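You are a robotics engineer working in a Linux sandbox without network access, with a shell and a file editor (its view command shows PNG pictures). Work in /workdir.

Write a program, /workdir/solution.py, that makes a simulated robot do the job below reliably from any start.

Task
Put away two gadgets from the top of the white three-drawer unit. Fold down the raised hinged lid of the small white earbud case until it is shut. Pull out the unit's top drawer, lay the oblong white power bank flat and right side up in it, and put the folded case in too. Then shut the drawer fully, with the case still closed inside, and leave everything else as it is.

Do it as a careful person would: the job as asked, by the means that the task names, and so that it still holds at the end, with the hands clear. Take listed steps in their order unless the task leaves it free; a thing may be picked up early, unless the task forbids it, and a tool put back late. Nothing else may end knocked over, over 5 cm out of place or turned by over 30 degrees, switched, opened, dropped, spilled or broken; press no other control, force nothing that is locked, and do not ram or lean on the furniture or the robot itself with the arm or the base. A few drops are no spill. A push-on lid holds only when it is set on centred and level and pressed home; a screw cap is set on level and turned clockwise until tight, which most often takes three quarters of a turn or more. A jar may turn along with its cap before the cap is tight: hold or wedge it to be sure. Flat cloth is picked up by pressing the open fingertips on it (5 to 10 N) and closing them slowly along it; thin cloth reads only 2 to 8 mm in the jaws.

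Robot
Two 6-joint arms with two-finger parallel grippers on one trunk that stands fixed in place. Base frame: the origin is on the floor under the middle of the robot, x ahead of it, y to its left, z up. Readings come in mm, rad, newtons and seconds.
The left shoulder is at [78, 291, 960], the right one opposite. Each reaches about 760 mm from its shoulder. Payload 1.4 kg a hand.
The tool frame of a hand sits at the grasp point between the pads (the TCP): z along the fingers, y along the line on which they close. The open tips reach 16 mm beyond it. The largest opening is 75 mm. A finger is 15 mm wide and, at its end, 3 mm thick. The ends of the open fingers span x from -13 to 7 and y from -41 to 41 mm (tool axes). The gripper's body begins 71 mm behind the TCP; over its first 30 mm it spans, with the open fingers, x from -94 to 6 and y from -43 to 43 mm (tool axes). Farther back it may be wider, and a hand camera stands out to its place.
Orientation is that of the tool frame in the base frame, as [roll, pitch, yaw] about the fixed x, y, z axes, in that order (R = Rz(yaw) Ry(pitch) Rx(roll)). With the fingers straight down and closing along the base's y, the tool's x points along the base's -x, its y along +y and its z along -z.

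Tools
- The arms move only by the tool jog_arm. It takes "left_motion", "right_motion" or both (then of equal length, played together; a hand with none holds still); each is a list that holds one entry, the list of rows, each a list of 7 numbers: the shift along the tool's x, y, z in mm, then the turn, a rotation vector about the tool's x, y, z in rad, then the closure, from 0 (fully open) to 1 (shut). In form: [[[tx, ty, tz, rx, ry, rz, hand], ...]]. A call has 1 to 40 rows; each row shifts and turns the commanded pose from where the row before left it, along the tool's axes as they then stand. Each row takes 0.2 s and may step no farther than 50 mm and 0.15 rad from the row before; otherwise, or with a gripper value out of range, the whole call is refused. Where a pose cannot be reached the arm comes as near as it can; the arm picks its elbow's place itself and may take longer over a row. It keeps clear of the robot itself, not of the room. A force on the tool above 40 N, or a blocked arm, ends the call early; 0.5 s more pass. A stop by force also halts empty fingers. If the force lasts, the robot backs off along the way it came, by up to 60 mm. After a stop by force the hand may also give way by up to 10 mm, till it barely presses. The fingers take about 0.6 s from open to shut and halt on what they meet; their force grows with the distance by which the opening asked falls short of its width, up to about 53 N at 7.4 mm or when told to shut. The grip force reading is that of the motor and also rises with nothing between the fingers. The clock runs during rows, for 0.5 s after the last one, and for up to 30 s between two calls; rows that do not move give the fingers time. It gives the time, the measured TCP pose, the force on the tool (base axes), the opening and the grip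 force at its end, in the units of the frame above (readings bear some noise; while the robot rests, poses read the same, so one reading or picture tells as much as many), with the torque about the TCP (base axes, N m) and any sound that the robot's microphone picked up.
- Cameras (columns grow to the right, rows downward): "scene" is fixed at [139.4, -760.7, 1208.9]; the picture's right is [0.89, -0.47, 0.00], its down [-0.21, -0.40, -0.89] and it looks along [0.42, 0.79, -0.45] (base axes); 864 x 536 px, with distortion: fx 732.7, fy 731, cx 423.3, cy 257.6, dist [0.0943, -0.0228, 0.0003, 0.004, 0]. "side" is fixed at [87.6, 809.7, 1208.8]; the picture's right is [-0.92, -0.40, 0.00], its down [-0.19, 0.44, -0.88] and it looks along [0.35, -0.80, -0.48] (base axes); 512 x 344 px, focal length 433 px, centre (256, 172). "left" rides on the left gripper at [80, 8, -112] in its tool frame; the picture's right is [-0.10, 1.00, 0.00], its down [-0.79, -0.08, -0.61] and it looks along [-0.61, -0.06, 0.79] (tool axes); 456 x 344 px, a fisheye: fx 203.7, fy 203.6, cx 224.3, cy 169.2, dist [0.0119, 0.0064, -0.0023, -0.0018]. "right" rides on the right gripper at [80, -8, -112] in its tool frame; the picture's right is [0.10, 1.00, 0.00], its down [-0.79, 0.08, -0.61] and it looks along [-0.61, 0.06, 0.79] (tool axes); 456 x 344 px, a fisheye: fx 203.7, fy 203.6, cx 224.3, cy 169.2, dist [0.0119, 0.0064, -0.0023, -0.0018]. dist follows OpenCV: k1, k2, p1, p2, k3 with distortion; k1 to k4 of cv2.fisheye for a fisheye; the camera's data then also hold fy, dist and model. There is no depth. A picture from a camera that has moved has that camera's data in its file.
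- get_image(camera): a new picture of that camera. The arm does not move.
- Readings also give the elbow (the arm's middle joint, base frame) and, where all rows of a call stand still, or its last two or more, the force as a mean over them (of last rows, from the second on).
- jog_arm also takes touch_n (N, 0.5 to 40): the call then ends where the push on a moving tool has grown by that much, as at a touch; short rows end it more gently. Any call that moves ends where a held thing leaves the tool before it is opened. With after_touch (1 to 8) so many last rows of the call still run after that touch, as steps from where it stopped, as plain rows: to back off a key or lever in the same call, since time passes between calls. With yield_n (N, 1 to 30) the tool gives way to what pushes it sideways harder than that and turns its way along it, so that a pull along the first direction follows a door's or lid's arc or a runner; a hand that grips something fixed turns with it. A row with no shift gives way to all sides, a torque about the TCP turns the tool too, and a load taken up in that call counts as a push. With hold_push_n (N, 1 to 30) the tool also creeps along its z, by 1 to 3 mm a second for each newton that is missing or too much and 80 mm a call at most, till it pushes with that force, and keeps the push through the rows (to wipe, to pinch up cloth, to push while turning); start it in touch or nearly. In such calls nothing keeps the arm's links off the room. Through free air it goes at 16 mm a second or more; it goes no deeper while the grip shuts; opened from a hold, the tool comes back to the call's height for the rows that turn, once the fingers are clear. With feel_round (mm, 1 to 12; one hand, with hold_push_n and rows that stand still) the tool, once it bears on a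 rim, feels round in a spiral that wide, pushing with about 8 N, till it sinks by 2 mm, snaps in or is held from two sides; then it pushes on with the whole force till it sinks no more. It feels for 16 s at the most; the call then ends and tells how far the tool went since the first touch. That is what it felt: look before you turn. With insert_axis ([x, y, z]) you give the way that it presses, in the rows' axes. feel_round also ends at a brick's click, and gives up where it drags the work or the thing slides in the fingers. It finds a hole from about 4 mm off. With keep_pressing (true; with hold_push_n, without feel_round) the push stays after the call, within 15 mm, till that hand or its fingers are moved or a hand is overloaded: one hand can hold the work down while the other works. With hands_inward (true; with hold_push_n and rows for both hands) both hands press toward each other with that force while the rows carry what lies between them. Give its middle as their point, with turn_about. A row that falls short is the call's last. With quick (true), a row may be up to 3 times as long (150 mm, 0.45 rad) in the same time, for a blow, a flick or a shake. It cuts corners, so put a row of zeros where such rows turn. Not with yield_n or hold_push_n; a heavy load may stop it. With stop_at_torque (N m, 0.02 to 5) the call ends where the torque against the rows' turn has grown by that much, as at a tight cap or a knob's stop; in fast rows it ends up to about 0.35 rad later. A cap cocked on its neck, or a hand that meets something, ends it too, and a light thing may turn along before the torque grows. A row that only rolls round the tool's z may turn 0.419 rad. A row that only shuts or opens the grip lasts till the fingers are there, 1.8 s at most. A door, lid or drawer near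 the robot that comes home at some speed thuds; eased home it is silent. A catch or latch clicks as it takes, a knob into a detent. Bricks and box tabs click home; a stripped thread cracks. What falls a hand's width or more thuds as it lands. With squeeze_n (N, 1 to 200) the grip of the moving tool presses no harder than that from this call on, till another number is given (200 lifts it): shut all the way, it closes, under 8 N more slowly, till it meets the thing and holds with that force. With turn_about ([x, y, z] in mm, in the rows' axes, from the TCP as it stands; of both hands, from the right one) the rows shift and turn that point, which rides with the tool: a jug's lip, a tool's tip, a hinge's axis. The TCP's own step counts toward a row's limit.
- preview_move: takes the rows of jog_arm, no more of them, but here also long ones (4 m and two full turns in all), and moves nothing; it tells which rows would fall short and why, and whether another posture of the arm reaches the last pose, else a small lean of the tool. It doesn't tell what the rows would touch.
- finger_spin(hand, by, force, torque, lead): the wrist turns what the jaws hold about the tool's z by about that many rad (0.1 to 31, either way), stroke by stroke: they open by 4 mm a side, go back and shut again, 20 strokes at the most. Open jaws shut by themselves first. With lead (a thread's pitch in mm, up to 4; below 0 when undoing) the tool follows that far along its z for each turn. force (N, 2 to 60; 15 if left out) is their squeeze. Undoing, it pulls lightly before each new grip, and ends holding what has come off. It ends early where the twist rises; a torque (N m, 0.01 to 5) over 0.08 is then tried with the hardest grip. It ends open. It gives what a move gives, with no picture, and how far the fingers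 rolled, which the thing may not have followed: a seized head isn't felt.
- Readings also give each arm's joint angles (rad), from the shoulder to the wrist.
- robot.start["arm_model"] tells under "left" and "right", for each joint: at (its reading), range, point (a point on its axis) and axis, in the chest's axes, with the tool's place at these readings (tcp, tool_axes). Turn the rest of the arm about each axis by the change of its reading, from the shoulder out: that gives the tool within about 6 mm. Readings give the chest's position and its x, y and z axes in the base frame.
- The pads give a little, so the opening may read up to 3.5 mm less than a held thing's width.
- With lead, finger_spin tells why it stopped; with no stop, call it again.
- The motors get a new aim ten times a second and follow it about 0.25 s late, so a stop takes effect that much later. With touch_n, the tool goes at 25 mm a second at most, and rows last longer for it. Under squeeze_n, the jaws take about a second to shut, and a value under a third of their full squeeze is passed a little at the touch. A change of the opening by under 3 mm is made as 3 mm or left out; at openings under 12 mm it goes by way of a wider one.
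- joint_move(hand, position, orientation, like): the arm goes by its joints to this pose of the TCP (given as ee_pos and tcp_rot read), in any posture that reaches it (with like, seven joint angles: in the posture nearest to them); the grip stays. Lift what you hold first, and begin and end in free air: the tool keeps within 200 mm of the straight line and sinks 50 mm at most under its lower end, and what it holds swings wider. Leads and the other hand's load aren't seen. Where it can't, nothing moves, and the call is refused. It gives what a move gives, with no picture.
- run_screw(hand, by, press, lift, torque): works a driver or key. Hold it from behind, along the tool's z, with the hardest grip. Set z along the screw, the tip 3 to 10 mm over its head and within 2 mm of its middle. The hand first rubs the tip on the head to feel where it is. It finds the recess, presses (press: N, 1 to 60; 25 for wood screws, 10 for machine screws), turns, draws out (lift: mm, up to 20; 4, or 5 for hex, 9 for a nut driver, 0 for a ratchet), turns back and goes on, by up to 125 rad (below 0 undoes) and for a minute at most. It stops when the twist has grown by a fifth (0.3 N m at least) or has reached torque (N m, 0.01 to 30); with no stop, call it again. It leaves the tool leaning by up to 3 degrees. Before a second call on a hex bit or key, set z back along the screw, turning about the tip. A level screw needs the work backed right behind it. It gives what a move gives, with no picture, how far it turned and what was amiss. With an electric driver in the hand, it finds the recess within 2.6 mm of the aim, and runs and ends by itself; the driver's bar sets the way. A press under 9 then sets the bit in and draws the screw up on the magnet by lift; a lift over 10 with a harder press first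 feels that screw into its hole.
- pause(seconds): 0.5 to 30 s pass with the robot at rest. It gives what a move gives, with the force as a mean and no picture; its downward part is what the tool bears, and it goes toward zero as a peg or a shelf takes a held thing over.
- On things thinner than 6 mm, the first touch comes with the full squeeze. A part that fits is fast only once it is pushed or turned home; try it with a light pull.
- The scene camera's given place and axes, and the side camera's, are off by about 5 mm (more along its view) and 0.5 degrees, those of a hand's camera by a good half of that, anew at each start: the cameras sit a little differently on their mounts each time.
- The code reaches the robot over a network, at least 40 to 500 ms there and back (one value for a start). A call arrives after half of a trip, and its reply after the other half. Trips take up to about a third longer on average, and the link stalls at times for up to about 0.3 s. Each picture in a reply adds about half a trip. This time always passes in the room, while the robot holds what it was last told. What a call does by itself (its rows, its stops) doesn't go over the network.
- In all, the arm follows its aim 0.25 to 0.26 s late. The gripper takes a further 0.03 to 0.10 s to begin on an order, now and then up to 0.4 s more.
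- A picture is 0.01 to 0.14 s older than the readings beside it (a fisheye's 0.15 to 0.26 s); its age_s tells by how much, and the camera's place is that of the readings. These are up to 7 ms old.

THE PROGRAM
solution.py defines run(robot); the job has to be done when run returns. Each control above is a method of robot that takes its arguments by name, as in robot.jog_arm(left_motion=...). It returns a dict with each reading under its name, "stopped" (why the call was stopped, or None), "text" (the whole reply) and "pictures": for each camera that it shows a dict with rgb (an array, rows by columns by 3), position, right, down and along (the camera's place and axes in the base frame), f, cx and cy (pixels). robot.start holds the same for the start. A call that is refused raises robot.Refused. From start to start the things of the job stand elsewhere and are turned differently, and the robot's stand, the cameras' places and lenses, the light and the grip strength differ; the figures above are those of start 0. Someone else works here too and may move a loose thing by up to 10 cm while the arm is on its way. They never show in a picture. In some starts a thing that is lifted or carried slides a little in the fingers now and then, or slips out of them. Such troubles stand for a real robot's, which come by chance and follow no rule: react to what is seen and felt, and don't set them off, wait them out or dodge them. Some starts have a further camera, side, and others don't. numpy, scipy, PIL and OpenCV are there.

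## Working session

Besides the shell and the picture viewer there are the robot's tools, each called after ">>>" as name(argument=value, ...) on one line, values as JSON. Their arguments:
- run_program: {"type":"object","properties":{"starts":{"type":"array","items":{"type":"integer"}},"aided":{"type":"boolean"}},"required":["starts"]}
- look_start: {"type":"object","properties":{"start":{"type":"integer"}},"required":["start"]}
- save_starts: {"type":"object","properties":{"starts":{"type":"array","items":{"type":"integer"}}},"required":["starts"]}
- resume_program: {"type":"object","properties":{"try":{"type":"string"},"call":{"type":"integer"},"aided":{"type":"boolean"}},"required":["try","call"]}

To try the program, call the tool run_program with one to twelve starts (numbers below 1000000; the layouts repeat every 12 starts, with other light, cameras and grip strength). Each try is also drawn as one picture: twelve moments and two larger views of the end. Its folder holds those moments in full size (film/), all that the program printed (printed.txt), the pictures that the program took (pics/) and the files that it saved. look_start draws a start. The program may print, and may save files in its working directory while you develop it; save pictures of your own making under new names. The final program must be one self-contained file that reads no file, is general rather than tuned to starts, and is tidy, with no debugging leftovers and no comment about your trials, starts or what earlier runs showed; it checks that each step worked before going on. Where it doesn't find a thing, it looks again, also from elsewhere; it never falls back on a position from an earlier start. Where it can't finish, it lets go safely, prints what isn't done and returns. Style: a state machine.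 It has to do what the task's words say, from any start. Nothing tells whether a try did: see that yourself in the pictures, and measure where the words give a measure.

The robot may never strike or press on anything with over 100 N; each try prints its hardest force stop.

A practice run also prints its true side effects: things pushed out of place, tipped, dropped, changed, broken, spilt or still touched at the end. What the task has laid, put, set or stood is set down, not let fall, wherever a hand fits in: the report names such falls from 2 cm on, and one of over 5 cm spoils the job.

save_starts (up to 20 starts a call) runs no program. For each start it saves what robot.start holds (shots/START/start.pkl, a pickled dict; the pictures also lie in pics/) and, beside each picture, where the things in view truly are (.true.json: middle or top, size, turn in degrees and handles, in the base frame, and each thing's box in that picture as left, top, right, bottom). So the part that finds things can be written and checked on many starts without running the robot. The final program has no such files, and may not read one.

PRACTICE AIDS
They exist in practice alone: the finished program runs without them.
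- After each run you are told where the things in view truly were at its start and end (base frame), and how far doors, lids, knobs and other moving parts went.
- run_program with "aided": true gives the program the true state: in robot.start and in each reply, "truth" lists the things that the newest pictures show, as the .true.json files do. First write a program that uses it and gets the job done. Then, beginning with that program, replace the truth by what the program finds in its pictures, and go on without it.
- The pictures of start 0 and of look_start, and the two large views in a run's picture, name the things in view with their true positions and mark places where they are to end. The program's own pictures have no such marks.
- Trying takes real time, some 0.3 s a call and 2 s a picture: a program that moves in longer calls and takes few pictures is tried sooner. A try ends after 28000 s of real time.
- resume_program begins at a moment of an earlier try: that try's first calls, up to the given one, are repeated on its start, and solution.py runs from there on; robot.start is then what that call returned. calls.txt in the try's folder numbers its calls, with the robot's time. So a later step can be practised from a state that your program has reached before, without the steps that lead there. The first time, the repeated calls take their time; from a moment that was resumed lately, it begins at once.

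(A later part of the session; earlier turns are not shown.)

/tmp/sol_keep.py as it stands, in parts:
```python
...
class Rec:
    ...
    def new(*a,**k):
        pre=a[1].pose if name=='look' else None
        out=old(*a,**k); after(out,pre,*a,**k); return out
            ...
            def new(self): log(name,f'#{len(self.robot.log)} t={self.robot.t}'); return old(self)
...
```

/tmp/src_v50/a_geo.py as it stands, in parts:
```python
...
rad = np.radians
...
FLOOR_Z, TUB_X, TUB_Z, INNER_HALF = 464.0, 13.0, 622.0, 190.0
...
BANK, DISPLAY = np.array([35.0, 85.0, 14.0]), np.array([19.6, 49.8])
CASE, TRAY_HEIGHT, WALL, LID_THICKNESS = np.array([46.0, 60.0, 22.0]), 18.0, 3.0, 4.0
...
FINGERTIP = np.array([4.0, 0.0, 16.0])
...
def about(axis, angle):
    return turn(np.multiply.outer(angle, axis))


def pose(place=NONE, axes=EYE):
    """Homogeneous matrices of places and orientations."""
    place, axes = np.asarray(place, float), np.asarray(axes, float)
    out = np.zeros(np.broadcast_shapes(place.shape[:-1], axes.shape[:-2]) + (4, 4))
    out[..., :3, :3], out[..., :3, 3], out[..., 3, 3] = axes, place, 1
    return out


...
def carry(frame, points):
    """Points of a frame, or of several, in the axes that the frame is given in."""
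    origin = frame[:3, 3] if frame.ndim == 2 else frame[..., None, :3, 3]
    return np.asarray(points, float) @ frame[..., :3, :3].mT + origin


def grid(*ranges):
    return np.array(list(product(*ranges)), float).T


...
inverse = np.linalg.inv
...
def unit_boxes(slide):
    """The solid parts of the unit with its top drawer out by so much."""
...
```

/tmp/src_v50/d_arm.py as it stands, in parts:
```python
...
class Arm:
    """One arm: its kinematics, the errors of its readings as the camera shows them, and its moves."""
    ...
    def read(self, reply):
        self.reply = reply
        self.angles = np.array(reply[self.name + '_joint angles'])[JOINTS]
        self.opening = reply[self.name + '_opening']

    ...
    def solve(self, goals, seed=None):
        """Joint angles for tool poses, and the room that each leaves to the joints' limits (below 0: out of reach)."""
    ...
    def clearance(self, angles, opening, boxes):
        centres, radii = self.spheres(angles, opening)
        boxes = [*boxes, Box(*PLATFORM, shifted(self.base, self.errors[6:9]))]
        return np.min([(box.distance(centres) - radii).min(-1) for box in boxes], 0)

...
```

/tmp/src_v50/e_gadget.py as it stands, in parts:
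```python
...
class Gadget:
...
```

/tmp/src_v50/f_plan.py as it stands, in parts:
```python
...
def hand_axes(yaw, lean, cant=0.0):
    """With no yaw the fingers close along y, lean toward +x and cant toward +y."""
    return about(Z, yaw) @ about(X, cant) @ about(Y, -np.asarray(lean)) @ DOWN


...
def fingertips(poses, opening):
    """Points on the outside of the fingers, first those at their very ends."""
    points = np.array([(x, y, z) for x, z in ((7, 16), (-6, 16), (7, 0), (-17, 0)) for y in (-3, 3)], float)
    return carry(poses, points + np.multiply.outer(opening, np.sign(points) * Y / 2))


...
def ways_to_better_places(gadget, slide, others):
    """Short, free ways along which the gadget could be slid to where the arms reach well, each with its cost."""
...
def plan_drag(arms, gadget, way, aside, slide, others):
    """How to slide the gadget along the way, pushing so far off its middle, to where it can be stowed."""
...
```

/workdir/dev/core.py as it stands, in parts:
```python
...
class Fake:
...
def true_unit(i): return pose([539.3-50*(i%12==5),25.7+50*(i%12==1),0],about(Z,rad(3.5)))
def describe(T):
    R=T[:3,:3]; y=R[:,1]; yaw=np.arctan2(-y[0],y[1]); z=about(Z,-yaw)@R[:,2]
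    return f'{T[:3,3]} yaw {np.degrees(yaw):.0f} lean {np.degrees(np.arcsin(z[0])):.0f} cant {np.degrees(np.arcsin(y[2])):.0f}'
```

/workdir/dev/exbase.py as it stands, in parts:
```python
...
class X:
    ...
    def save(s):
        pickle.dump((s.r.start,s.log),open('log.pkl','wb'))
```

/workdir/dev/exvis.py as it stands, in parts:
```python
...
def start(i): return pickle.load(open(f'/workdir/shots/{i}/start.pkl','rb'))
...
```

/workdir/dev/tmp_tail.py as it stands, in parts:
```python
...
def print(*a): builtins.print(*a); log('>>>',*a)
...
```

```bash
cd /workdir && sed -n 1,140p src/a_geo.py; cat dev/tail.py; ls dev
```

```text
"""Put the earbud case and the power bank away in the top drawer of the white unit.

Everything is planned in the unit's frame: the origin lies on the floor under the middle of
the front edge of its top, x points into the unit, y to its left, z up. Millimetres, radians.
"""
from collections import Counter
from contextlib import suppress
from dataclasses import dataclass, field, replace
from enum import Enum, auto
from itertools import product

import cv2
import numpy as np
from scipy.spatial.transform import Rotation

X, Y, Z = EYE = np.eye(3)
NONE = np.zeros(3)
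DOWN = np.diag([-1.0, 1.0, -1.0])       # fingers down, closing along y, camera on the -x side
rad = np.radians

# Shape of the unit
TOP_Z, SLAB_Z, DEPTH, HALF_WIDTH, BODY_HALF = 700.0, 670.6, 324.7, 219.3, 215.5
FRONT_X, FRONT_HALF, FRONT_Z = (-11.9, -1.1), 203.0, (468.0, 647.4)
FLOOR_Z, TUB_X, TUB_Z, INNER_HALF = 464.0, 13.0, 622.0, 190.0
BAR, BAR_HALF, BAR_RADIUS, DRAWER_PITCH = np.array([-35.6, 10.0, 584.6]), 60.0, 4.6, 208.1

# Shape of the gadgets: x across, y along; the hinge of the case is on its +x side
BANK, DISPLAY = np.array([35.0, 85.0, 14.0]), np.array([19.6, 49.8])
CASE, TRAY_HEIGHT, WALL, LID_THICKNESS = np.array([46.0, 60.0, 22.0]), 18.0, 3.0, 4.0

# Shape of the robot
FULL_OPENING = 75.0
FINGERTIP = np.array([4.0, 0.0, 16.0])
PLATFORM = ((-95, -445, 785), (175, 445, 875))      # with the margin that the robot keeps to it

# Ways of working
FOLD_OPENING, BAR_OPENING = 18.0, 24.0
HOVER, HIGH_HOVER, CARRY_Z, SAFE_Z = 32.0, 70.0, TOP_Z + 45, 800.0
SHUT_SLIDE, WIDE_SLIDE, FULL_SLIDE, NEAR_X = 2.5, 190.0, 235.0, 55.0
HANDHOLDS = BAR, np.array([np.mean(FRONT_X), BAR[1], FRONT_Z[1] + 2])       # the handle, the top of the front


class Trouble(Exception):
    """A step could not be done as planned."""


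class OutOfReach(Trouble):
    """No arm can take the poses that a step needs."""


class Lost(Trouble):
    """A gadget is not to be seen from any viewpoint."""


# ---------------------------------------------------------------- geometry

def norm(v):
    return np.linalg.norm(v, axis=-1)


def normed(v):
    return v / (norm(v)[..., None] + 1e-12)


def dot(a, b):
    return np.einsum('...i,...i', a, b)


def turn(vector):
    """Rotation matrices of rotation vectors."""
    vector = np.asarray(vector, float)
    return Rotation.from_rotvec(vector.reshape(-1, 3)).as_matrix().reshape(vector.shape + (3,))


def turn_vector(matrix):
    return Rotation.from_matrix(matrix.reshape(-1, 3, 3)).as_rotvec().reshape(matrix.shape[:-1])


def about(axis, angle):
    return turn(np.multiply.outer(angle, axis))


def pose(place=NONE, axes=EYE):
    """Homogeneous matrices of places and orientations."""
    place, axes = np.asarray(place, float), np.asarray(axes, float)
    out = np.zeros(np.broadcast_shapes(place.shape[:-1], axes.shape[:-2]) + (4, 4))
    out[..., :3, :3], out[..., :3, 3], out[..., 3, 3] = axes, place, 1
    return out


def nudge(six):
    return pose(six[:3], turn(six[3:6]))


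def shifted(frame, by):
    return pose(by) @ frame


def carry(frame, points):
    """Points of a frame, or of several, in the axes that the frame is given in."""
    origin = frame[:3, 3] if frame.ndim == 2 else frame[..., None, :3, 3]
    return np.asarray(points, float) @ frame[..., :3, :3].mT + origin


def grid(*ranges):
    return np.array(list(product(*ranges)), float).T


def between(a, b, shares):
    """Poses on the straight way from a to b."""
    spin = turn_vector(a[:3, :3].T @ b[:3, :3])
    return pose(a[:3, 3] + np.outer(shares, b[:3, 3] - a[:3, 3]), a[:3, :3] @ turn(np.outer(shares, spin)))


inverse = np.linalg.inv


@dataclass
class Box:
    low: tuple
    high: tuple
    frame: np.ndarray = field(default_factory=pose)

    def distance(self, points):
        local = carry(inverse(self.frame), points)
        gap = np.maximum(np.subtract(self.low, local), local - np.array(self.high))
        return norm(np.maximum(gap, 0)) + np.minimum(gap.max(-1), 0)

    def hides(self, points, eye, shrink=2.0):
        """Whether the lines from the points to the eye pass through the box."""
        local = inverse(self.frame)
        start = carry(local, points)
        way = carry(local, eye) - start + 1e-9
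        a, b = (np.add(self.low, shrink) - start) / way, (np.subtract(self.high, shrink) - start) / way
        return np.minimum(np.maximum(a, b).min(-1), 1) > np.maximum(np.minimum(a, b).max(-1), 0)


def unit_boxes(slide):
    """The solid parts of the unit with its top drawer out by so much."""
    front, back = FRONT_X[0] - slide, FRONT_X[1] - slide


# ================= DEV HARNESS (logging only)
import pickle, time, traceback, builtins
np.set_printoptions(precision=1,suppress=True,linewidth=220)
LOGF=open('log.txt','w')
def log(*a): builtins.print(*a,file=LOGF,flush=True)
def print(*a): builtins.print(*a); log('>>>',*a)
class Rec:
    def __init__(s,r): s.r=r; s.start=r.start; s.Refused=r.Refused; s.log=[]; s.T={}; s.upd(r.start); s.t=0; s.U=None
    def upd(s,r):
        for o in r.get('truth',[]):
            if 'top' not in o: s.T[o['name']]=o
    def tru(s,g):
        if s.U is None:
            if 'white unit top drawer' not in s.T: return None
            h=s.T['white unit top drawer']; R=about(Z,rad(3.5)); s.U=pose(np.array(h['handles'][0])-R@(BAR-X*h['now']),R); s.U[2,3]=0
        o=s.T.get('white power bank' if g.shape is BANK else 'earbud case')
        return o and (carry(inverse(s.U),o['centre'])-Z*(7 if g.shape is BANK else 9),round(o['yaw']+86.5),o['tilt'],s.T.get('earbud case lid',{}).get('now') if g.shape is CASE else '')
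    def __getattr__(s,n):
        def f(**k):
            r=getattr(s.r,n)(**k); s.upd(r); s.t=r.get('t',s.t); s.log.append((n,k,{a:b for a,b in r.items() if a!='pictures'}))
            if any('reach' in x for x in r): log('   !! short',len(s.log),[r[x] for x in r if 'reach' in x])
            if r.get('heard') or r.get('stopped'): log('   !!',len(s.log),s.t,r.get('heard'),r.get('stopped'))
            return r
        return f
VIEWS=[]; FITS=[]
def wrap(cls,name,after):
    old=getattr(cls,name) if isinstance(cls,type) else cls[name]
    def new(*a,**k):
        pre=a[1].pose if name=='look' else None
        out=old(*a,**k); after(out,pre,*a,**k); return out
    if isinstance(cls,type): setattr(cls,name,staticmethod(new) if isinstance(cls.__dict__[name],staticmethod) else new)
    else: cls[name]=new
def describe(T):
    R=T[:3,:3]; y=R[:,1]; yaw=np.arctan2(-y[0],y[1]); z=about(Z,-yaw)@R[:,2]
    return f'{T[:3,3]} yaw {np.degrees(yaw):.0f} lean {np.degrees(np.arcsin(z[0])):.0f} cant {np.degrees(np.arcsin(y[2])):.0f}'
wrap(globals(),'fit_edges',lambda out,pre,*a,**k:FITS.append(out))
def _look(v,before,self,arm,*a,**k):
    d=inverse(before)@arm.pose; f=max([f for f in FITS if len(f.value)==16],key=lambda f:f.merit); del FITS[:]; R=self.robot
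    log(f' look#{len(R.log)} {arm.name} share {f.share:.2f} n {f.counts.sum():.0f} d',arm.pose[:3,3]-before[:3,3],np.degrees(turn_vector(d[:3,:3])),f'slide {self.slide:.1f} true',R.T.get('white unit top drawer',{}).get('now'))
    VIEWS.append(dict(call=len(R.log),cam=arm.name,pose=v.pose,lens=v.lens,slide=self.slide,mount=arm.mount,opening=arm.opening,truth=dict(R.T)))
wrap(Eyes,'look',_look)
def _lf(vs,pre,self):
    for n,v in zip(self.fixed,vs): VIEWS.append(dict(call=len(self.robot.log),cam=n,pose=v.pose,lens=v.lens,slide=self.slide,truth=dict(self.robot.T)))
wrap(Eyes,'look_fixed',_lf)
def _bel(ok,pre,g,S,least):
    ev,b=max(S,key=lambda s:s[0]); riv=max((m for m,o in S if o.unlike(b)),default=0)
    log(f'   {"seen" if ok else "UNSEEN"} {g.name[-4:]} {ev:.0f}/{riv:.0f}',b.frame[:3,3],round(np.degrees(b.yaw)),round(np.degrees(b.lid)),*(['down']*b.face_down+[b.size]*b.standing),'true',*(JOB.robot.tru(g) or ()))
wrap(Eyes,'believe',_bel)
def mark(tag,arm,goal=None):
    r=arm.reply; log(f'  {tag} #{len(arm.robot.log)} t={r["t"]}',*(['miss',arm.miss(goal)] if goal is not None else [carry(arm.pose,FINGERTIP)]),'F',r[arm.name+'_force'],'op',arm.opening,f'q3 {arm.angles[2]:.2f}')
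wrap(Arm,'enter',lambda o,p,arm,goal,*a:mark('entered',arm,goal))
wrap(Arm,'press',lambda o,p,arm,*a:mark(f'pressed {o}',arm))
wrap(Arm,'grip',lambda o,p,arm,op,**k:op==0 and mark('gripped',arm))
wrap(globals(),'plan_fold',lambda o,p,arms,case,b:log('  plan',o[0].name,describe(lid_stroke(case,o[1],[case.lid])[0])))
wrap(globals(),'plan_stroke',lambda o,*a:log('  plan',o[0].name,describe(o[1]),'->',describe(o[2]),o[3]))
wrap(globals(),'plan_stow',lambda o,p,arms,g,*a:log('  plan',o[0].arm.name,describe(g.frame@o[0].approach),'->',describe(o[1]@o[0].hold)))
wrap(globals(),'plan_shift',lambda o,p,arms,g,*a:log('  drag',o.arm.name,describe(g.frame@o.hook),'way',o.way,'end',o.end[:2,3],round(np.degrees(np.arctan2(o.end[1,0],o.end[0,0])))))
wrap(globals(),'plan_turn',lambda o,*a:log('  turn',*[describe(p) for p in o]))
def _hold(o,p,self,*a):
    arm=self.busy; F=arm.pose@inverse(self.grasp.hold); log('   held',F[:3,3],round(np.degrees(np.arctan2(F[1,0],F[0,0]))),'op',arm.opening,'true',*(self.robot.tru(self.gadget) or ()))
wrap(Job,'check_hold',_hold)
for _s in State:
    if _s is not State.END:
        def _mk(old,name):
            def new(self): log(name,f'#{len(self.robot.log)} t={self.robot.t}'); return old(self)
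            return new
        setattr(Job,_s.name.lower(),_mk(getattr(Job,_s.name.lower()),_s.name))
def run(robot):
    global JOB
    r=Rec(robot); resumed=robot.start['t']>1
    if resumed:
        st=dict(robot.start); st['pictures']={}
        for c in ('scene','left','right'): st['pictures'][c]=r.get_image(camera=c)['pictures'][c]
        r.start=st
    JOB=Job(r); r.tru(JOB.bank)
    if resumed:
        JOB.eyes.slide=r.T['white unit top drawer']['now']
        for a in JOB.arms: a.anchor(); log('anchored',a.angles-a.aim)
    try:
        if 'inject' in globals(): inject(JOB)
        JOB.run()
    except Exception: print(traceback.format_exc())
    finally: pickle.dump(dict(start=r.start,log=r.log,views=VIEWS,U=r.U),open('log.pkl','wb'))
aided_tail.py
ba.py
build.sh
core.py
crops.py
ed.py
edges.py
ex1.py
ex2.py
exbase.py
exbase2.py
exvis.py
fing.py
handerr.pkl
inj_drop.py
inj_drop2.py
inj_drop3.py
inj_fallen.py
inj_glance.py
inj_pivot.py
inj_scramble.py
inj_turn.py
kin.py
lastlook.py
lib.py
over.py
p.pkl
sheet.py
t1.py
t2.py
t3.py
t4.py
t5.py
t6.py
t_53.py
t_back.py
t_corner.py
t_cover.py
t_cover2.py
t_cover3.py
t_cover4.py
t_cover5.py
t_cover6.py
t_drags.py
t_e6.py
t_edge.py
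t_edge2.py
t_edge3.py
t_edge4.py
t_edge5.py
t_edgeon.py
t_find.py
t_fixed.py
t_fs.py
t_glance.py
t_lag.py
t_lay.py
t_layout.py
t_log.py
t_look.py
t_mic.py
t_mic2.py
t_mic3.py
t_nom.py
t_open.py
t_park.py
t_plan.py
t_plan2.py
t_post.py
t_reach.py
t_reach2.py
t_shape.py
t_show.py
t_show2.py
t_show3.py
t_show4.py
t_survey.py
t_sweep.py
t_tumb.py
t_turn.py
t_unit.py
t_watch.py
t_watch2.py
t_x.py
tail.py
test_core.py
tmp_tail.py
vis.py
```

```bash
cd /workdir && sed -n 140,175p src/a_geo.py; sed -n 56,76p runs/051_start78/calls.txt; python3 - <<'E'
import glob,os
from PIL import Image, ImageDraw
d='runs/051_start78/pics/'
fs=sorted(f for f in os.listdir(d) if f.endswith('.png') and ('left' in f or 'right' in f))
print(fs)
sel=[f for f in fs if 66<=int(f[:3])<=215][:20]
W=Image.new('RGB',(456*4,344*5))
for i,f in enumerate(sel):
    im=Image.open(d+f).convert('RGB'); ImageDraw.Draw(im).text((3,3),f,fill='red'); W.paste(im,((i%4)*456,(i//4)*344))
W.save('/tmp/s78.png')
E
```

```text
    front, back = FRONT_X[0] - slide, FRONT_X[1] - slide
    boxes = [Box((0, -HALF_WIDTH, SLAB_Z), (DEPTH, HALF_WIDTH, TOP_Z)),
             Box((front, -FRONT_HALF, FRONT_Z[0]), (back, FRONT_HALF, FRONT_Z[1])),
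             Box((back, -FRONT_HALF, FLOOR_Z), (TUB_X - slide, FRONT_HALF, TUB_Z)),
             Box((back, -FRONT_HALF, FLOOR_Z - 12), (DEPTH, FRONT_HALF, FLOOR_Z)),
             Box((0, -BODY_HALF, 0), (DEPTH, BODY_HALF, FLOOR_Z))]
    for low, high in ((INNER_HALF, BODY_HALF), (-BODY_HALF, -INNER_HALF)):
        boxes.append(Box((0, low, FLOOR_Z), (DEPTH, high, SLAB_Z)))
        boxes.append(Box((back, max(low, -FRONT_HALF), FLOOR_Z), (0, min(high, FRONT_HALF), TUB_Z)))
    return boxes

56 136.2 s get_image
57 136.9 s get_image
58 145.7 s jog_arm
59 147.2 s pause
60 147.7 s get_image
61 150.1 s jog_arm
62 152.8 s jog_arm
63 154.2 s pause
64 154.6 s get_image
65 157.6 s jog_arm
66 160.0 s jog_arm
67 162.6 s jog_arm
68 164.0 s pause
69 164.4 s get_image
70 168.3 s jog_arm
71 169.7 s jog_arm
72 171.2 s jog_arm
73 173.2 s jog_arm
74 174.9 s jog_arm
75 179.3 s jog_arm
76 180.7 s pause
['000_left.png', '000_right.png', '006_right.png', '012_right.png', '017_right.png', '029_right.png', '040_left.png', '045_left.png', '050_left.png', '066_left.png', '071_left.png', '077_left.png', '082_left.png', '088_left.png', '098_left.png', '103_left.png', '109_left.png', '115_left.png', '124_right.png', '129_right.png', '138_left.png', '142_left.png', '149_left.png', '154_left.png', '159_left.png', '164_left.png', '173_right.png', '178_right.png', '188_left.png', '192_left.png', '205_left.png', '210_left.png', '215_left.png', '220_left.png', '226_left.png', '231_left.png', '236_left.png', '245_right.png', '249_right.png', '254_right.png', '257_right.png', '261_right.png', '272_right.png', '281_left.png', '286_left.png', '295_left.png', '299_left.png', '304_left.png', '308_left.png', '324_left.png', '328_left.png']
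```

View /tmp/s78.png

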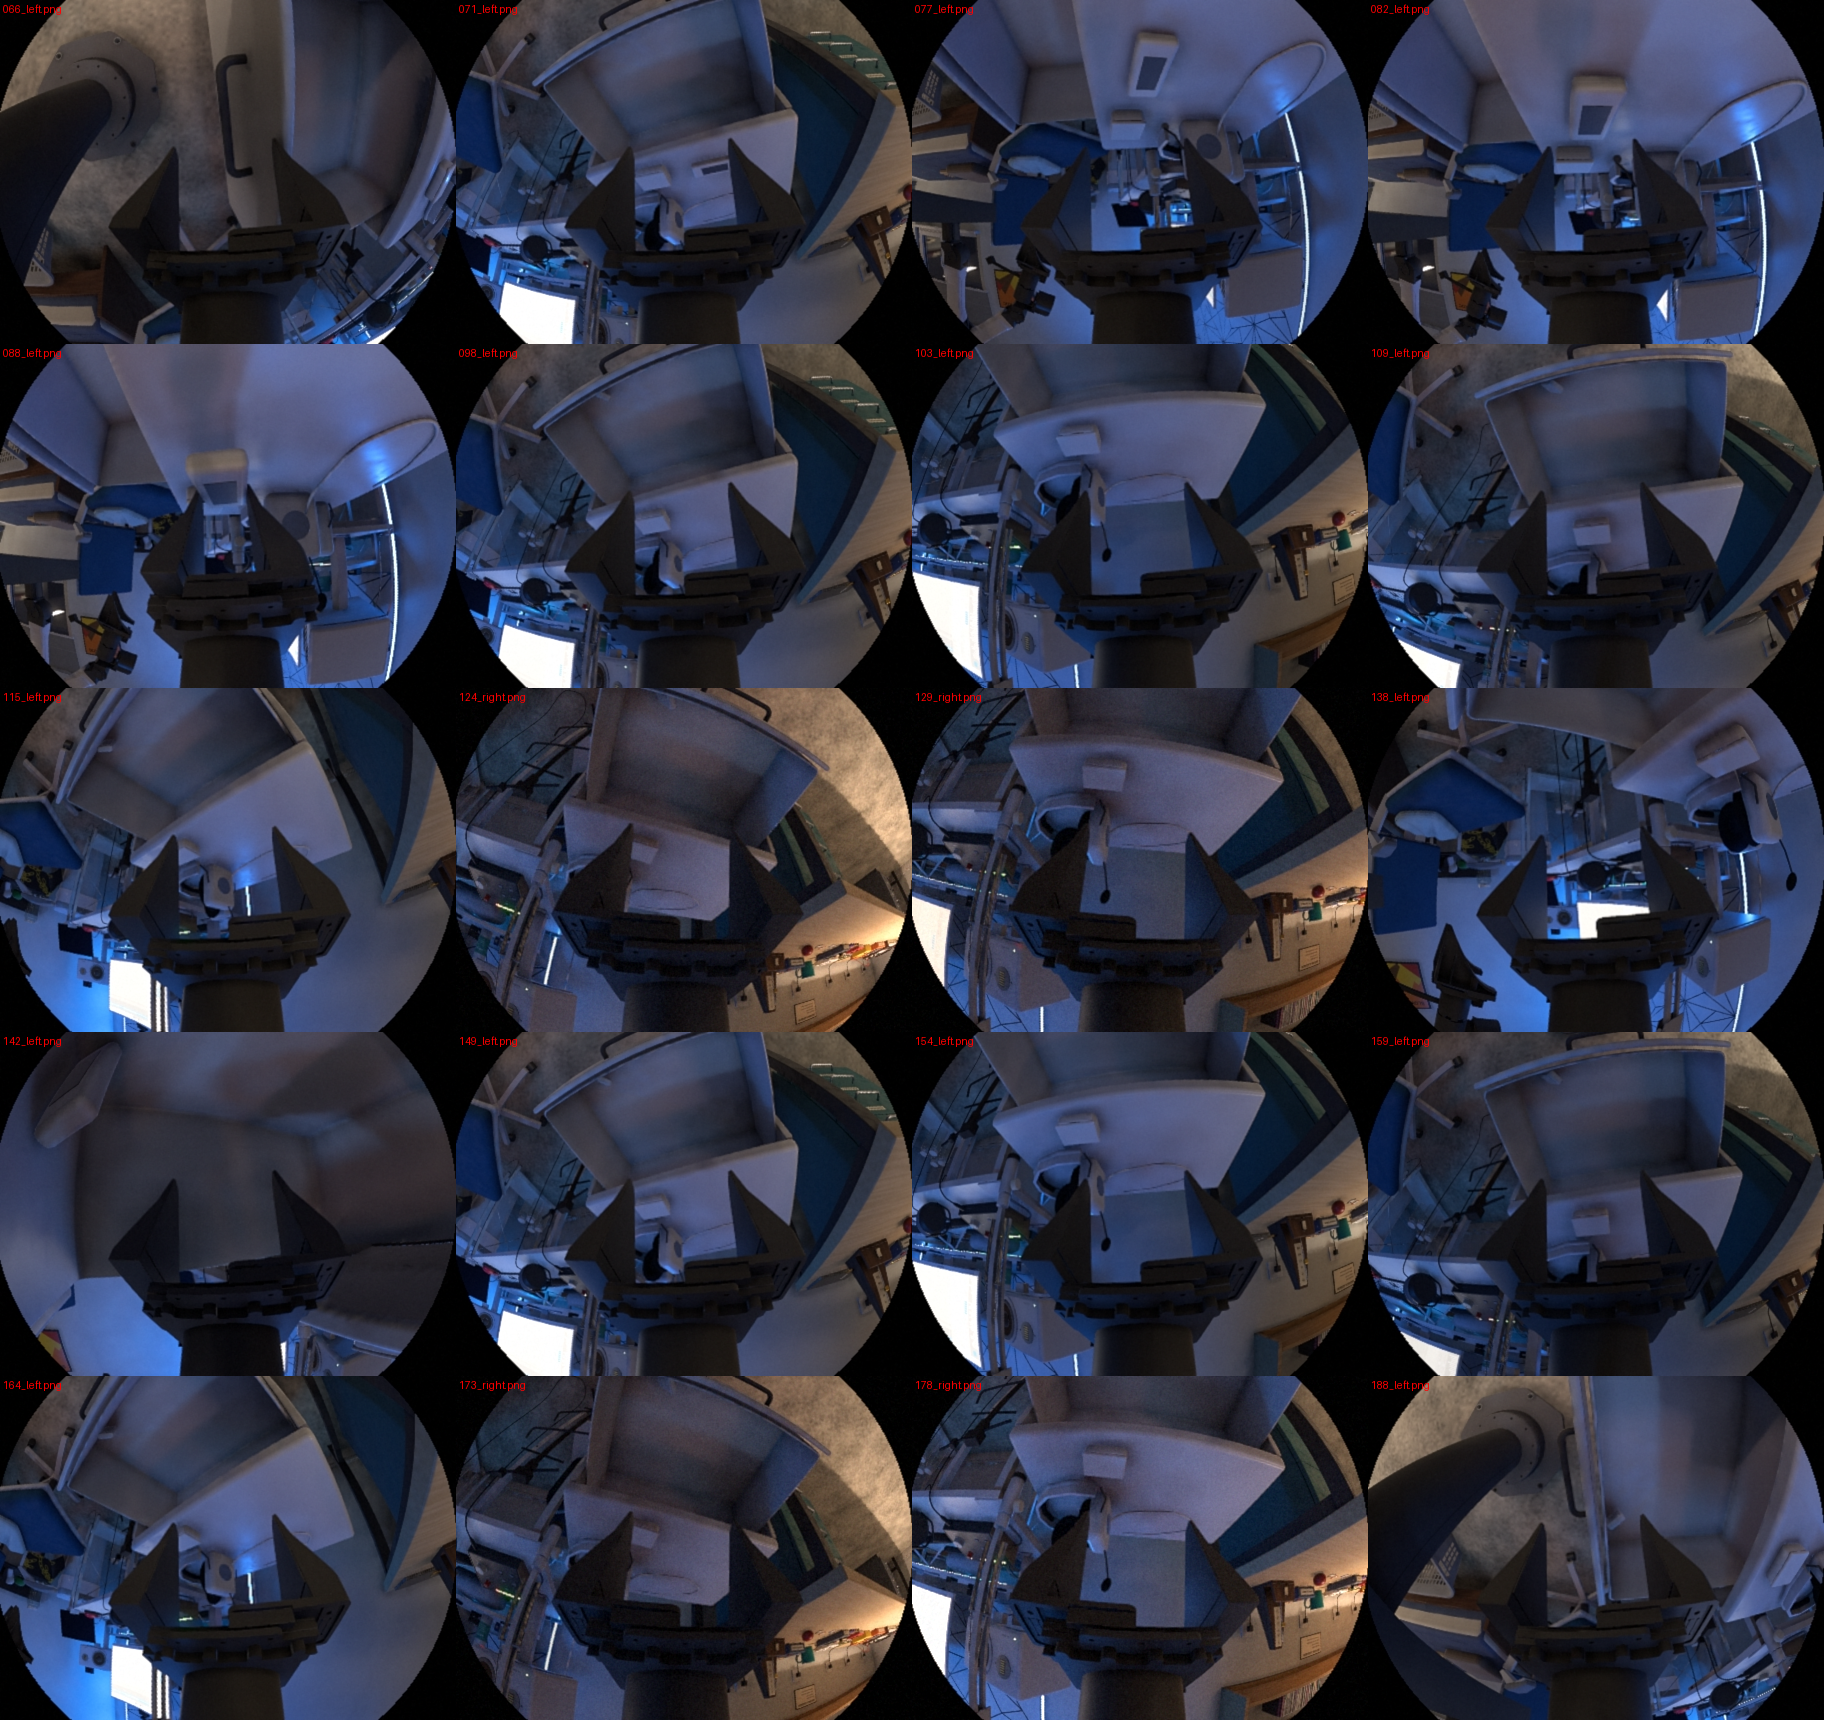

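```bash
cd /workdir && cat dev/t_cover6.py; cat dev/inj_drop3.py; cat dev/ed.py; nproc; cat src/e_gadget.py | sed -n 1,110p
```

```text
exec(open('/workdir/dev/core.py').read())
st=start(0); arms=[Arm(Fake(st),n) for n in ('left','right')]
case=Gadget('case',CASE,pose((47,-70,700))); bank=Gadget('bank',BANK,pose((-100,-96,464),about(Z,rad(15))))
NONES=[('B',-156,-99,14),('B',-167,-9,14),('B',-33.3+-4,-153.4,37.5),('B',-150.2,-148.2,130),('C',-158.2,-95.2,34),('C',24.1,43.7,19),('C',22.5,-57.9,143),('B',-57.4,-151.1,75),('B',-148.1,-169.5,93),('C',8.1,31.4,42),('C',-156.6,85.2,144),('C',-160.9,59.3,171),('B',4,-75.1,80),('B',9.6,-58.6,159)]
if sys.argv[1]=='stroke':
    for lay in (0,1,5):
        for a in arms: a.base=inverse(true_unit(lay))
        for end in (240,235,230,220):
            try: a,f,l,e=plan_stroke(arms,206,[end]); print(lay,end,a.name,describe(l))
            except OutOfReach: print(lay,end,'no')
for a in arms: a.base=inverse(true_unit(0))
if sys.argv[1]=='room':
  for kind,x,y,yaw in NONES:
    line=f'{kind} {x:.0f} {y:.0f} {yaw:.0f}:'
    for slide in (208,235):
        g=Gadget('g',BANK if kind=='B' else CASE,pose((x+208-slide,y,464),about(Z,rad(yaw)))); boxes=unit_boxes(slide)
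        # closed fingertips on its top, in any orientation
        yw,lean,cant=grid(rad(np.arange(-165,181,15)),rad(np.arange(-40,61,10)),rad(np.arange(-40,41,10)))
        best=(-99,)
        for arm in arms:
            for al in (-0.3,0,0.3):
                P=tip_poses(np.tile(carry(g.frame,[0,al*g.size[1],g.size[2]]),(len(yw),1)),hand_axes(yw,lean,cant))
                ang,room=arm.solve(P); c=np.where(room>0.04,arm.clearance(ang,0,boxes),-99); k=c.argmax()
                best=max(best,(round(c[k]),int((c>6).sum()),arm.name[0],al,*np.degrees([yw[k],lean[k],cant[k]]).round().astype(int).tolist(),round(float(room[k]),2)))
        line+=f'  {slide} {best}'
    print(line,flush=True)
if sys.argv[1]=='plan':
  for kind,x,y,yaw in NONES[int(sys.argv[2])::2]:
    slide=int(sys.argv[3]); t=time.time()
    g=Gadget('g',BANK if kind=='B' else CASE,pose((x+208-slide,y,464),about(Z,rad(yaw))),fallen=True)
    others=[case.box] if kind=='B' else [shifted_box for shifted_box in [replace(bank,frame=shifted(bank.frame,X*(208-slide))).box]]
    try: gr,f=plan_stow(arms,g,slide,others); r='stow '+gr.arm.name+describe(g.frame@gr.approach)
    except OutOfReach:
        try: d=plan_shift(arms,g,slide,others); r=f'drag {d.arm.name} {d.way} {describe(g.frame@d.hook)} on {carry(d.hook,FINGERTIP)}'
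        except OutOfReach: r='none'
    print(kind,x,y,yaw,r,round(time.time()-t),flush=True)

def inject(job):
    rng=np.random.default_rng(11+int(1000*sum(map(abs,job.robot.start['left_ee_pos']+job.robot.start['right_ee_pos']))))
    old=Job.check_hold; count=Counter()
    def new(self):
        count[self.gadget.name]+=1
        old(self)
        if count[self.gadget.name]==1 and not self.gadget.in_drawer:
            a=self.grasp.arm; s=self.eyes.slide
            for _ in range(30):
                kind=rng.integers(3)
                x,y=[(rng.uniform(-s+50,-40),rng.choice([-140,140])),(-s+50,rng.uniform(-130,130)),(-32,rng.uniform(-130,130))][kind]
                F=self.place.copy(); F[:3,3]=x,y,CARRY_Z; goal=F@self.grasp.hold
                if np.isfinite(a.strain(between(a.pose,goal,[0.3,0.6,1]),60,unit_boxes(s)).max()): break
            a.glide(goal,step=15)
            log('INJECT drop',self.gadget.name,(a.pose@inverse(self.grasp.hold))[:3,3]); a.grip(self.grasp.width+4); a.rest(); a.grip(0)
    Job.check_hold=new
def sub(f,a,b,n=1):
    f='/workdir/'+f; s=open(f).read(); assert s.count(a)>=1,(f,a); open(f,'w').write(s.replace(a,b) if n==0 else s.replace(a,b,n))
def block(f,a,b,new):
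    f='/workdir/'+f; s=open(f).read(); i=s.index(a); j=s.index(b,i+1) if b else len(s); open(f,'w').write(s[:i]+new+s[j:])
2


# ---------------------------------------------------------------- gadgets

FLAT, ON_SIDE, ON_END = (0, 1, 2), (2, 1, 0), (2, 0, 1)


@dataclass
class Gadget:
    name: str
    shape: np.ndarray           # its size when it lies flat
    frame: np.ndarray = None    # at the middle of the underside, where it was last seen
    lid: float = 0.0
    face_down: bool = False
    axes: tuple = FLAT          # which of its own axes lie along those of the frame
    fallen: bool = False        # it has slipped out of the fingers, and has not been set down flat since
    laid: bool = False          # it has been set down in the drawer
    misses: int = 0             # tries to pick it up since it was last held or drawn near
    hooks: tuple = ()           # the tool's poses from which it has been dragged
    shaded: bool = False
    overlooked: 'Gadget' = None     # as it was thought to lie when a close look last failed to show it

    def postures(self):
        """The gadget in each of the ways that it may lie."""
        if self.shape is BANK:
            usual, tumbled = [{}], [dict(face_down=True), dict(axes=ON_SIDE)]
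        else:
            usual, tumbled = [dict(lid=lid) for lid in rad((0, 60, 100))], [dict(axes=ON_SIDE), dict(axes=ON_END)]
        plain = replace(self, lid=0.0, face_down=False, axes=FLAT)
        return [replace(plain, **way) for way in (usual + tumbled if self.fallen else usual)]

    def edges(self, lid):
        size = self.size
        if self.shape is BANK:
            return rectangle(size[:2] - 2.5, size[2] - 1.3, 1) if self.face_down or self.standing else BANK_EDGES
        if self.standing:
            return outline(size * (-0.5, -0.5, 0), size * (0.5, 0.5, 1), 4, (size / 5).astype(int))
        return open_case_edges(lid) if lid else SHADED_CASE_EDGES if self.shaded else SHUT_CASE_EDGES

    @property
    def size(self):
        return self.shape[list(self.axes)]

    @property
    def standing(self):
        return self.axes != FLAT

    @property
    def on_edge(self):
        """Whether it stands though it has to lie flat."""
        return self.standing and self.shape is BANK

    @property
    def yaw(self):
        return np.arctan2(self.frame[1, 0], self.frame[0, 0])

    @property
    def corners(self):
        """Its corners and the middles of its level edges and faces."""
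        return np.array(list(product((-0.5, 0, 0.5), (-0.5, 0, 0.5), (0, 1)))) * self.size

    @property
    def in_drawer(self):
        return self.frame is not None and self.frame[2, 3] < SLAB_Z

    @property
    def box(self):
        return Box(self.corners[0], self.corners[-1] + Z * CASE[0] * np.sin(self.lid), self.frame)

    def apart(self, other):
        """How far the two outlines lie from each other."""
        corners = carry(self.frame, self.corners)[:, None] - carry(other.frame, other.corners)
        return norm(corners).min(1).max()

    def unlike(self, other):
        return self.apart(other) > 20 or bool(self.lid) != bool(other.lid) or self.standing != other.standing
```

```bash
cd /workdir && cat dev/core.py; cat > dev/t_one.py <<'E'
exec(open('/workdir/dev/core.py').read())
st=start(0); arms=[Arm(Fake(st),n) for n in ('left','right')]
for a in arms: a.base=inverse(true_unit(0))
slide=230; boxes=unit_boxes(slide); wall=TUB_X-slide
yw,lean,cant=grid(rad(np.arange(-165,181,15)),rad(np.arange(-20,41,10)),rad(np.arange(-30,31,5)))
A=hand_axes(yw,lean,cant)
def best(p,opening):
    out=(-99,)
    for arm in arms:
        for s in ((0,) if not opening else (-1,1)):
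            P=pose(p-A@(FINGERTIP+s*Y*(opening/2+1.5)),A)
            low=fingertips(P,opening)[...,2].min(1)>FLOOR_Z+4
            ang,room=arm.solve(P[low]); c=np.where(room>0.04,arm.clearance(ang,opening,boxes),-99); k=c.argmax()
            out=max(out,(round(c[k]),arm.name[0],s,*np.degrees([yw[low][k],lean[low][k],cant[low][k]]).round().astype(int).tolist(),round(float(room[k]),2)))
    return out
pts=[(wall+25,y) for y in (-150,-120,-80,-40,0,40,80,120,150)]+[(x,y) for y in (-165,165) for x in (-150,-100,-50)]+[(x,y) for x in (0,20) for y in (-120,0,120)]
for x,y in pts:
    p=np.array([x,y,FLOOR_Z+14.])
    print(x,y,*[best(p,o) for o in (0,46,75)],flush=True)
E
time python3 dev/t_one.py
```

```text
import sys,time,glob,pickle,os; sys.path.insert(0,'/workdir/dev')
from lib import start,gam
for _f in sorted(glob.glob('/workdir/src/*.py')): exec(compile(open(_f).read(),_f,'exec'))
np.set_printoptions(precision=1,suppress=True,linewidth=170)
class Fake:
    def __init__(s,st): s.start=st
def true_unit(i): return pose([539.3-50*(i%12==5),25.7+50*(i%12==1),0],about(Z,rad(3.5)))
def describe(T):
    R=T[:3,:3]; y=R[:,1]; yaw=np.arctan2(-y[0],y[1]); z=about(Z,-yaw)@R[:,2]
    return f'{T[:3,3]} yaw {np.degrees(yaw):.0f} lean {np.degrees(np.arcsin(z[0])):.0f} cant {np.degrees(np.arcsin(y[2])):.0f}'
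-192.0 -150 (3, 'l', 0, -90, 40, -15, 0.1) (9, 'l', -1, -90, 40, -5, 0.21) (9, 'l', -1, -90, 40, -5, 0.07)
-192.0 -120 (11, 'l', 0, -90, 40, -20, 0.18) (10, 'l', -1, -105, 40, -5, 0.1) (9, 'l', -1, -90, 40, -5, 0.29)
-192.0 -80 (19, 'l', 0, -90, 40, -25, 0.25) (13, 'r', -1, -75, 0, -10, 0.3) (11, 'r', -1, -75, 0, -5, 0.29)
-192.0 -40 (26, 'l', 0, -105, 40, -20, 0.26) (18, 'r', -1, -75, 0, -10, 0.21) (16, 'l', 1, 60, -20, 0, 0.22)
-192.0 0 (31, 'l', 0, 75, -20, 25, 0.07) (18, 'r', -1, -75, -20, -5, 0.24) (16, 'r', -1, -60, -20, 0, 0.11)
-192.0 40 (31, 'l', 0, 75, -10, 25, 0.21) (18, 'r', -1, -75, -20, -5, 0.15) (16, 'l', 1, 60, -20, 0, 0.36)
-192.0 80 (18, 'l', 0, 75, 0, 25, 0.27) (15, 'l', -1, -75, -10, -5, 0.21) (15, 'l', -1, -75, -10, -5, 0.1)
-192.0 120 (5, 'l', 0, 75, 20, 25, 0.2) (11, 'l', -1, -75, -20, 0, 0.15) (10, 'l', -1, -60, -20, 10, 0.17)
-192.0 150 (-2, 'l', 0, -75, -10, -20, 0.29) (3, 'r', 1, 90, 40, 0, 0.13) (0, 'l', -1, -60, -20, 15, 0.33)
-150 -165 (1, 'r', 0, -75, 40, -10, 0.14) (0, 'l', -1, -60, 40, -5, 0.24) (0, 'r', 1, 90, -10, -20, 0.49)
-100 -165 (23, 'l', 0, -120, 40, 30, 0.12) (14, 'r', 1, 135, -20, 5, 0.28) (16, 'r', 1, 135, -20, 0, 0.28)
-50 -165 (5, 'r', 0, -30, 40, -10, 0.37) (5, 'r', -1, -15, 40, -5, 0.41) (9, 'r', -1, -15, 40, -5, 0.39)
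-150 165 (8, 'l', 0, -150, 10, -30, 0.09) (-1, 'l', 1, -90, -10, -5, 0.47) (0, 'l', 1, 60, 40, 5, 0.34)
-100 165 (20, 'l', 0, -150, -10, -25, 0.09) (14, 'l', -1, -135, -20, -5, 0.35) (16, 'l', -1, -135, -20, 0, 0.35)
-50 165 (15, 'l', 0, -135, -20, -15, 0.08) (13, 'l', -1, -135, -20, -5, 0.26) (10, 'l', -1, -135, -20, 0, 0.28)
0 -120 (11, 'r', 0, -75, 40, 30, 0.15) (5, 'r', 1, 15, 40, -30, 0.3) (4, 'r', -1, 135, -20, 0, 0.19)
0 0 (36, 'l', 0, -135, -20, 30, 0.16) (22, 'l', -1, -45, 40, 30, 0.28) (13, 'l', 1, -30, 40, 5, 0.27)
0 120 (14, 'l', 0, 75, 40, -30, 0.07) (6, 'l', 1, -135, -20, 0, 0.27) (8, 'l', 1, -135, -20, -5, 0.27)
20 -120 (1, 'r', 0, -60, 40, 30, 0.26) (-7, 'r', 1, 135, -20, -25, 0.22) (-5, 'r', 1, 135, -20, -30, 0.23)
20 0 (29, 'l', 0, -150, -20, 30, 0.18) (16, 'l', -1, -150, -20, 30, 0.18) (9, 'l', -1, -150, -20, 30, 0.11)
20 120 (2, 'l', 0, 60, 40, -30, 0.33) (-4, 'l', 1, -135, -20, 5, 0.24) (-2, 'l', 1, -135, -20, 0, 0.24)
real	0m26.422s
user	0m26.328s
sys	0m0.216s
```

```bash
cd /workdir && cat > dev/t_78.py <<'E'
exec(open('/workdir/dev/core.py').read())
st=start(0); arms=[Arm(Fake(st),n) for n in ('left','right')]
for a in arms: a.base=inverse(true_unit(0))
slide=229
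case=Gadget('case',CASE,pose((47,-70,700)))
for down in (False,True):
  for dx in (0,-4):
    g=Gadget('g',BANK,pose((30.2-slide+dx,-74.7,464),about(Z,0)),fallen=True,face_down=down)
    others=[case.box]; t=time.time()
    print('down',down,dx)
    for c,way in ways_to_better_places(g,slide,others):
        line=f'{c:.1f} {way}'
        for aside in (0,-0.3,0.3):
            try: d=plan_drag(arms,g,way,aside,slide,others); line+=f' | {d.arm.name[0]} {describe(g.frame@d.hook)} on {carry(d.hook,FINGERTIP)}'; break
            except OutOfReach as e: line+=' | '+str(e)[11:22]
        print(line,flush=True)
    print(time.time()-t)
E
time python3 dev/t_78.py
```

```text
down False 0
2.1 [64.3 -0.3  0. ] | reach behin | reach behin | reach behin
2.3 [84.3 -0.3  0. ] | reach behin | reach behin | reach behin
2.5 [104.3  24.7   0. ] | reach behin | reach behin | reach behin
2.5 [84.3 24.7  0. ] | reach behin | reach behin | reach behin
2.5 [104.3  -0.3   0. ] | reach behin | reach behin | reach behin
2.6 [124.3  24.7   0. ] | reach behin | reach behin | reach behin
2.7 [64.3 24.7  0. ] | reach behin | reach behin | reach behin
2.7 [124.3  -0.3   0. ] | reach behin | reach behin | reach behin
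2.9 [124.3  49.7   0. ] | reach behin | reach behin | reach behin
3.1 [104.3  49.7   0. ] | reach behin | reach behin | reach behin
162.02521085739136
down False -4
2.2 [68.3 -0.3  0. ] | reach behin | reach behin | reach behin
2.4 [88.3 -0.3  0. ] | reach behin | reach behin | reach behin
2.5 [88.3 24.7  0. ] | reach behin | reach behin | reach behin
2.5 [108.3  24.7   0. ] | reach behin | reach behin | reach behin
2.6 [108.3  -0.3   0. ] | reach behin | reach behin | reach behin
2.6 [128.3  24.7   0. ] | reach behin | reach behin | reach behin
2.7 [68.3 24.7  0. ] | reach behin | reach behin | reach behin
2.8 [128.3  -0.3   0. ] | reach behin | reach behin | reach behin
2.9 [128.3  49.7   0. ] | reach behin | reach behin | reach behin
3.1 [108.3  49.7   0. ] | reach behin | reach behin | reach behin
159.71478295326233
down True 0
2.1 [64.3 -0.3  0. ] | reach behin | reach behin | take the g 
2.3 [84.3 -0.3  0. ] | reach behin | reach behin | reach behin
2.5 [104.3  24.7   0. ] | reach behin | reach behin | reach behin
2.5 [84.3 24.7  0. ] | reach behin | reach behin | reach behin
2.5 [104.3  -0.3   0. ] | reach behin | reach behin | reach behin
2.6 [124.3  24.7   0. ] | reach behin | reach behin | reach behin
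2.7 [64.3 24.7  0. ] | reach behin | reach behin | take the g 
2.7 [124.3  -0.3   0. ] | reach behin | take the g  | reach behin
2.9 [124.3  49.7   0. ] | reach behin | reach behin | reach behin
3.1 [104.3  49.7   0. ] | reach behin | reach behin | reach behin
127.05813694000244
down True -4
2.2 [68.3 -0.3  0. ] | reach behin | reach behin | take the g 
2.4 [88.3 -0.3  0. ] | reach behin | reach behin | reach behin
2.5 [88.3 24.7  0. ] | reach behin | reach behin | reach behin
2.5 [108.3  24.7   0. ] | reach behin | reach behin | reach behin
2.6 [108.3  -0.3   0. ] | reach behin | reach behin | reach behin
2.6 [128.3  24.7   0. ] | reach behin | reach behin | reach behin
2.7 [68.3 24.7  0. ] | reach behin | reach behin | take the g 
2.8 [128.3  -0.3   0. ] | reach behin | take the g  | reach behin
2.9 [128.3  49.7   0. ] | reach behin | reach behin | reach behin
3.1 [108.3  49.7   0. ] | reach behin | reach behin | reach behin
127.86792182922363
real	9m37.082s
user	9m23.797s
sys	0m13.051s
```

```bash
cd /workdir && cat > dev/t_one2.py <<'E'
exec(open('/workdir/dev/core.py').read())
st=start(0); arms=[Arm(Fake(st),n) for n in ('left','right')]
for a in arms: a.base=inverse(true_unit(int(sys.argv[1])))
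slide=229; boxes=unit_boxes(slide); wall=TUB_X-slide
yw,lean,cant=grid(rad(np.arange(-165,181,15)),rad(np.arange(-20,31,10)),rad(np.arange(-30,31,5)))
A=hand_axes(yw,lean,cant)
def best(p,opening):
    out=(-99,)
    for arm in arms:
        for s in ((0,) if not opening else (-1,1)):
            P=pose(p-A@(FINGERTIP+s*Y*(opening/2+1.5)),A)
            low=fingertips(P,opening)[...,2].min(1)>FLOOR_Z+4
            ang,room=arm.solve(P[low]); c=np.where(room>0.08,arm.clearance(ang,opening,boxes),-99); k=c.argmax()
            out=max(out,(round(c[k]),arm.name[0],s,*np.degrees([yw[low][k],lean[low][k],cant[low][k]]).round().astype(int).tolist(),round(float(room[k]),2)))
    return out
pts=[(wall+d,y) for d in (25,) for y in (-150,-120,-100,-80,-40,0,40,80,120,150)]+[(x,y) for y in (-165,165) for x in (-170,-150,-125,-100,-75,-50)]
for x,y in pts:
    p=np.array([x,y,FLOOR_Z+14.])
    print(x,y,*[best(p,o) for o in (0,30,46)],flush=True)
E
python3 dev/t_one2.py 0
```

```text
-191.0 -150 (-3, 'r', 0, 90, 10, 10, 0.52) (-3, 'r', 1, 60, 0, 10, 0.43) (-3, 'r', 1, 90, 10, 0, 0.56)
-191.0 -120 (0, 'l', 0, -75, 30, -20, 0.19) (5, 'l', -1, -90, 30, -5, 0.24) (9, 'l', -1, -90, 30, -5, 0.17)
-191.0 -100 (8, 'r', 0, -75, 10, -20, 0.26) (13, 'l', -1, -90, 30, -10, 0.23) (9, 'r', 1, 90, -10, 5, 0.17)
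-191.0 -80 (16, 'r', 0, -75, 0, -20, 0.26) (16, 'l', -1, -75, 20, -15, 0.1) (13, 'r', -1, -75, 0, -10, 0.3)
-191.0 -40 (25, 'l', 0, 75, -20, 20, 0.11) (23, 'r', -1, -75, 0, -15, 0.11) (18, 'r', -1, -75, 0, -10, 0.21)
-191.0 0 (25, 'l', 0, 75, -20, 20, 0.19) (23, 'l', 1, 75, 0, 15, 0.09) (18, 'r', -1, -75, -20, -5, 0.24)
-191.0 40 (31, 'l', 0, 75, -10, 25, 0.2) (23, 'l', 1, 75, 0, 15, 0.17) (18, 'r', -1, -75, -20, -5, 0.15)
-191.0 80 (18, 'l', 0, 75, 0, 25, 0.27) (19, 'l', -1, -75, -10, -10, 0.08) (15, 'l', -1, -75, -10, -5, 0.2)
-191.0 120 (5, 'l', 0, 75, 20, 25, 0.2) (9, 'l', -1, -75, -20, 0, 0.19) (11, 'l', -1, -75, -20, 0, 0.14)
-191.0 150 (-2, 'l', 0, -75, -10, -20, 0.28) (-3, 'l', 1, -75, -10, -25, 0.27) (-3, 'l', -1, -90, 10, 0, 0.59)
-170 -165 (-1, 'r', 0, 90, -10, 0, 0.45) (-1, 'r', 1, 90, -10, -10, 0.48) (-1, 'r', 1, 90, -10, -5, 0.45)
-150 -165 (-1, 'r', 0, 90, -10, -10, 0.47) (-1, 'r', 1, 90, -10, -5, 0.42) (-1, 'r', 1, 90, -10, -5, 0.41)
-125 -165 (3, 'r', 0, 135, -10, 20, 0.2) (2, 'r', 1, 120, -20, 10, 0.12) (0, 'r', 1, 120, -20, 5, 0.26)
-100 -165 (12, 'r', 0, 135, -20, 15, 0.24) (17, 'r', 1, 135, -20, 10, 0.26) (14, 'r', 1, 135, -20, 5, 0.28)
-75 -165 (7, 'r', 0, 135, -20, 10, 0.24) (9, 'r', 1, 135, -20, 5, 0.24) (14, 'r', 1, 135, -20, 5, 0.23)
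-50 -165 (3, 'r', 0, 0, 30, -30, 0.28) (1, 'r', 1, 0, 30, -30, 0.34) (4, 'r', 1, 135, -20, 0, 0.21)
-170 165 (-1, 'l', 0, -90, -10, -5, 0.46) (-1, 'l', 1, -90, -10, -10, 0.45) (-1, 'l', 1, -90, -10, -20, 0.36)
-150 165 (8, 'l', 0, -150, 10, -30, 0.09) (-1, 'l', 1, -90, -10, -5, 0.46) (-1, 'l', 1, -90, -10, -5, 0.47)
-125 165 (11, 'l', 0, -135, -10, -25, 0.2) (4, 'l', 1, -150, 0, -30, 0.1) (2, 'l', -1, -60, -20, 30, 0.19)
-100 165 (19, 'l', 0, -150, -10, -25, 0.09) (17, 'l', -1, -135, -20, -10, 0.33) (14, 'l', -1, -135, -20, -5, 0.35)
-75 165 (28, 'l', 0, -150, -20, -25, 0.08) (17, 'l', -1, -135, -20, -10, 0.28) (14, 'l', -1, -135, -20, -5, 0.31)
-50 165 (6, 'l', 0, -135, -20, -10, 0.27) (17, 'l', -1, -135, -20, -10, 0.13) (13, 'l', -1, -135, -20, -5, 0.26)
```

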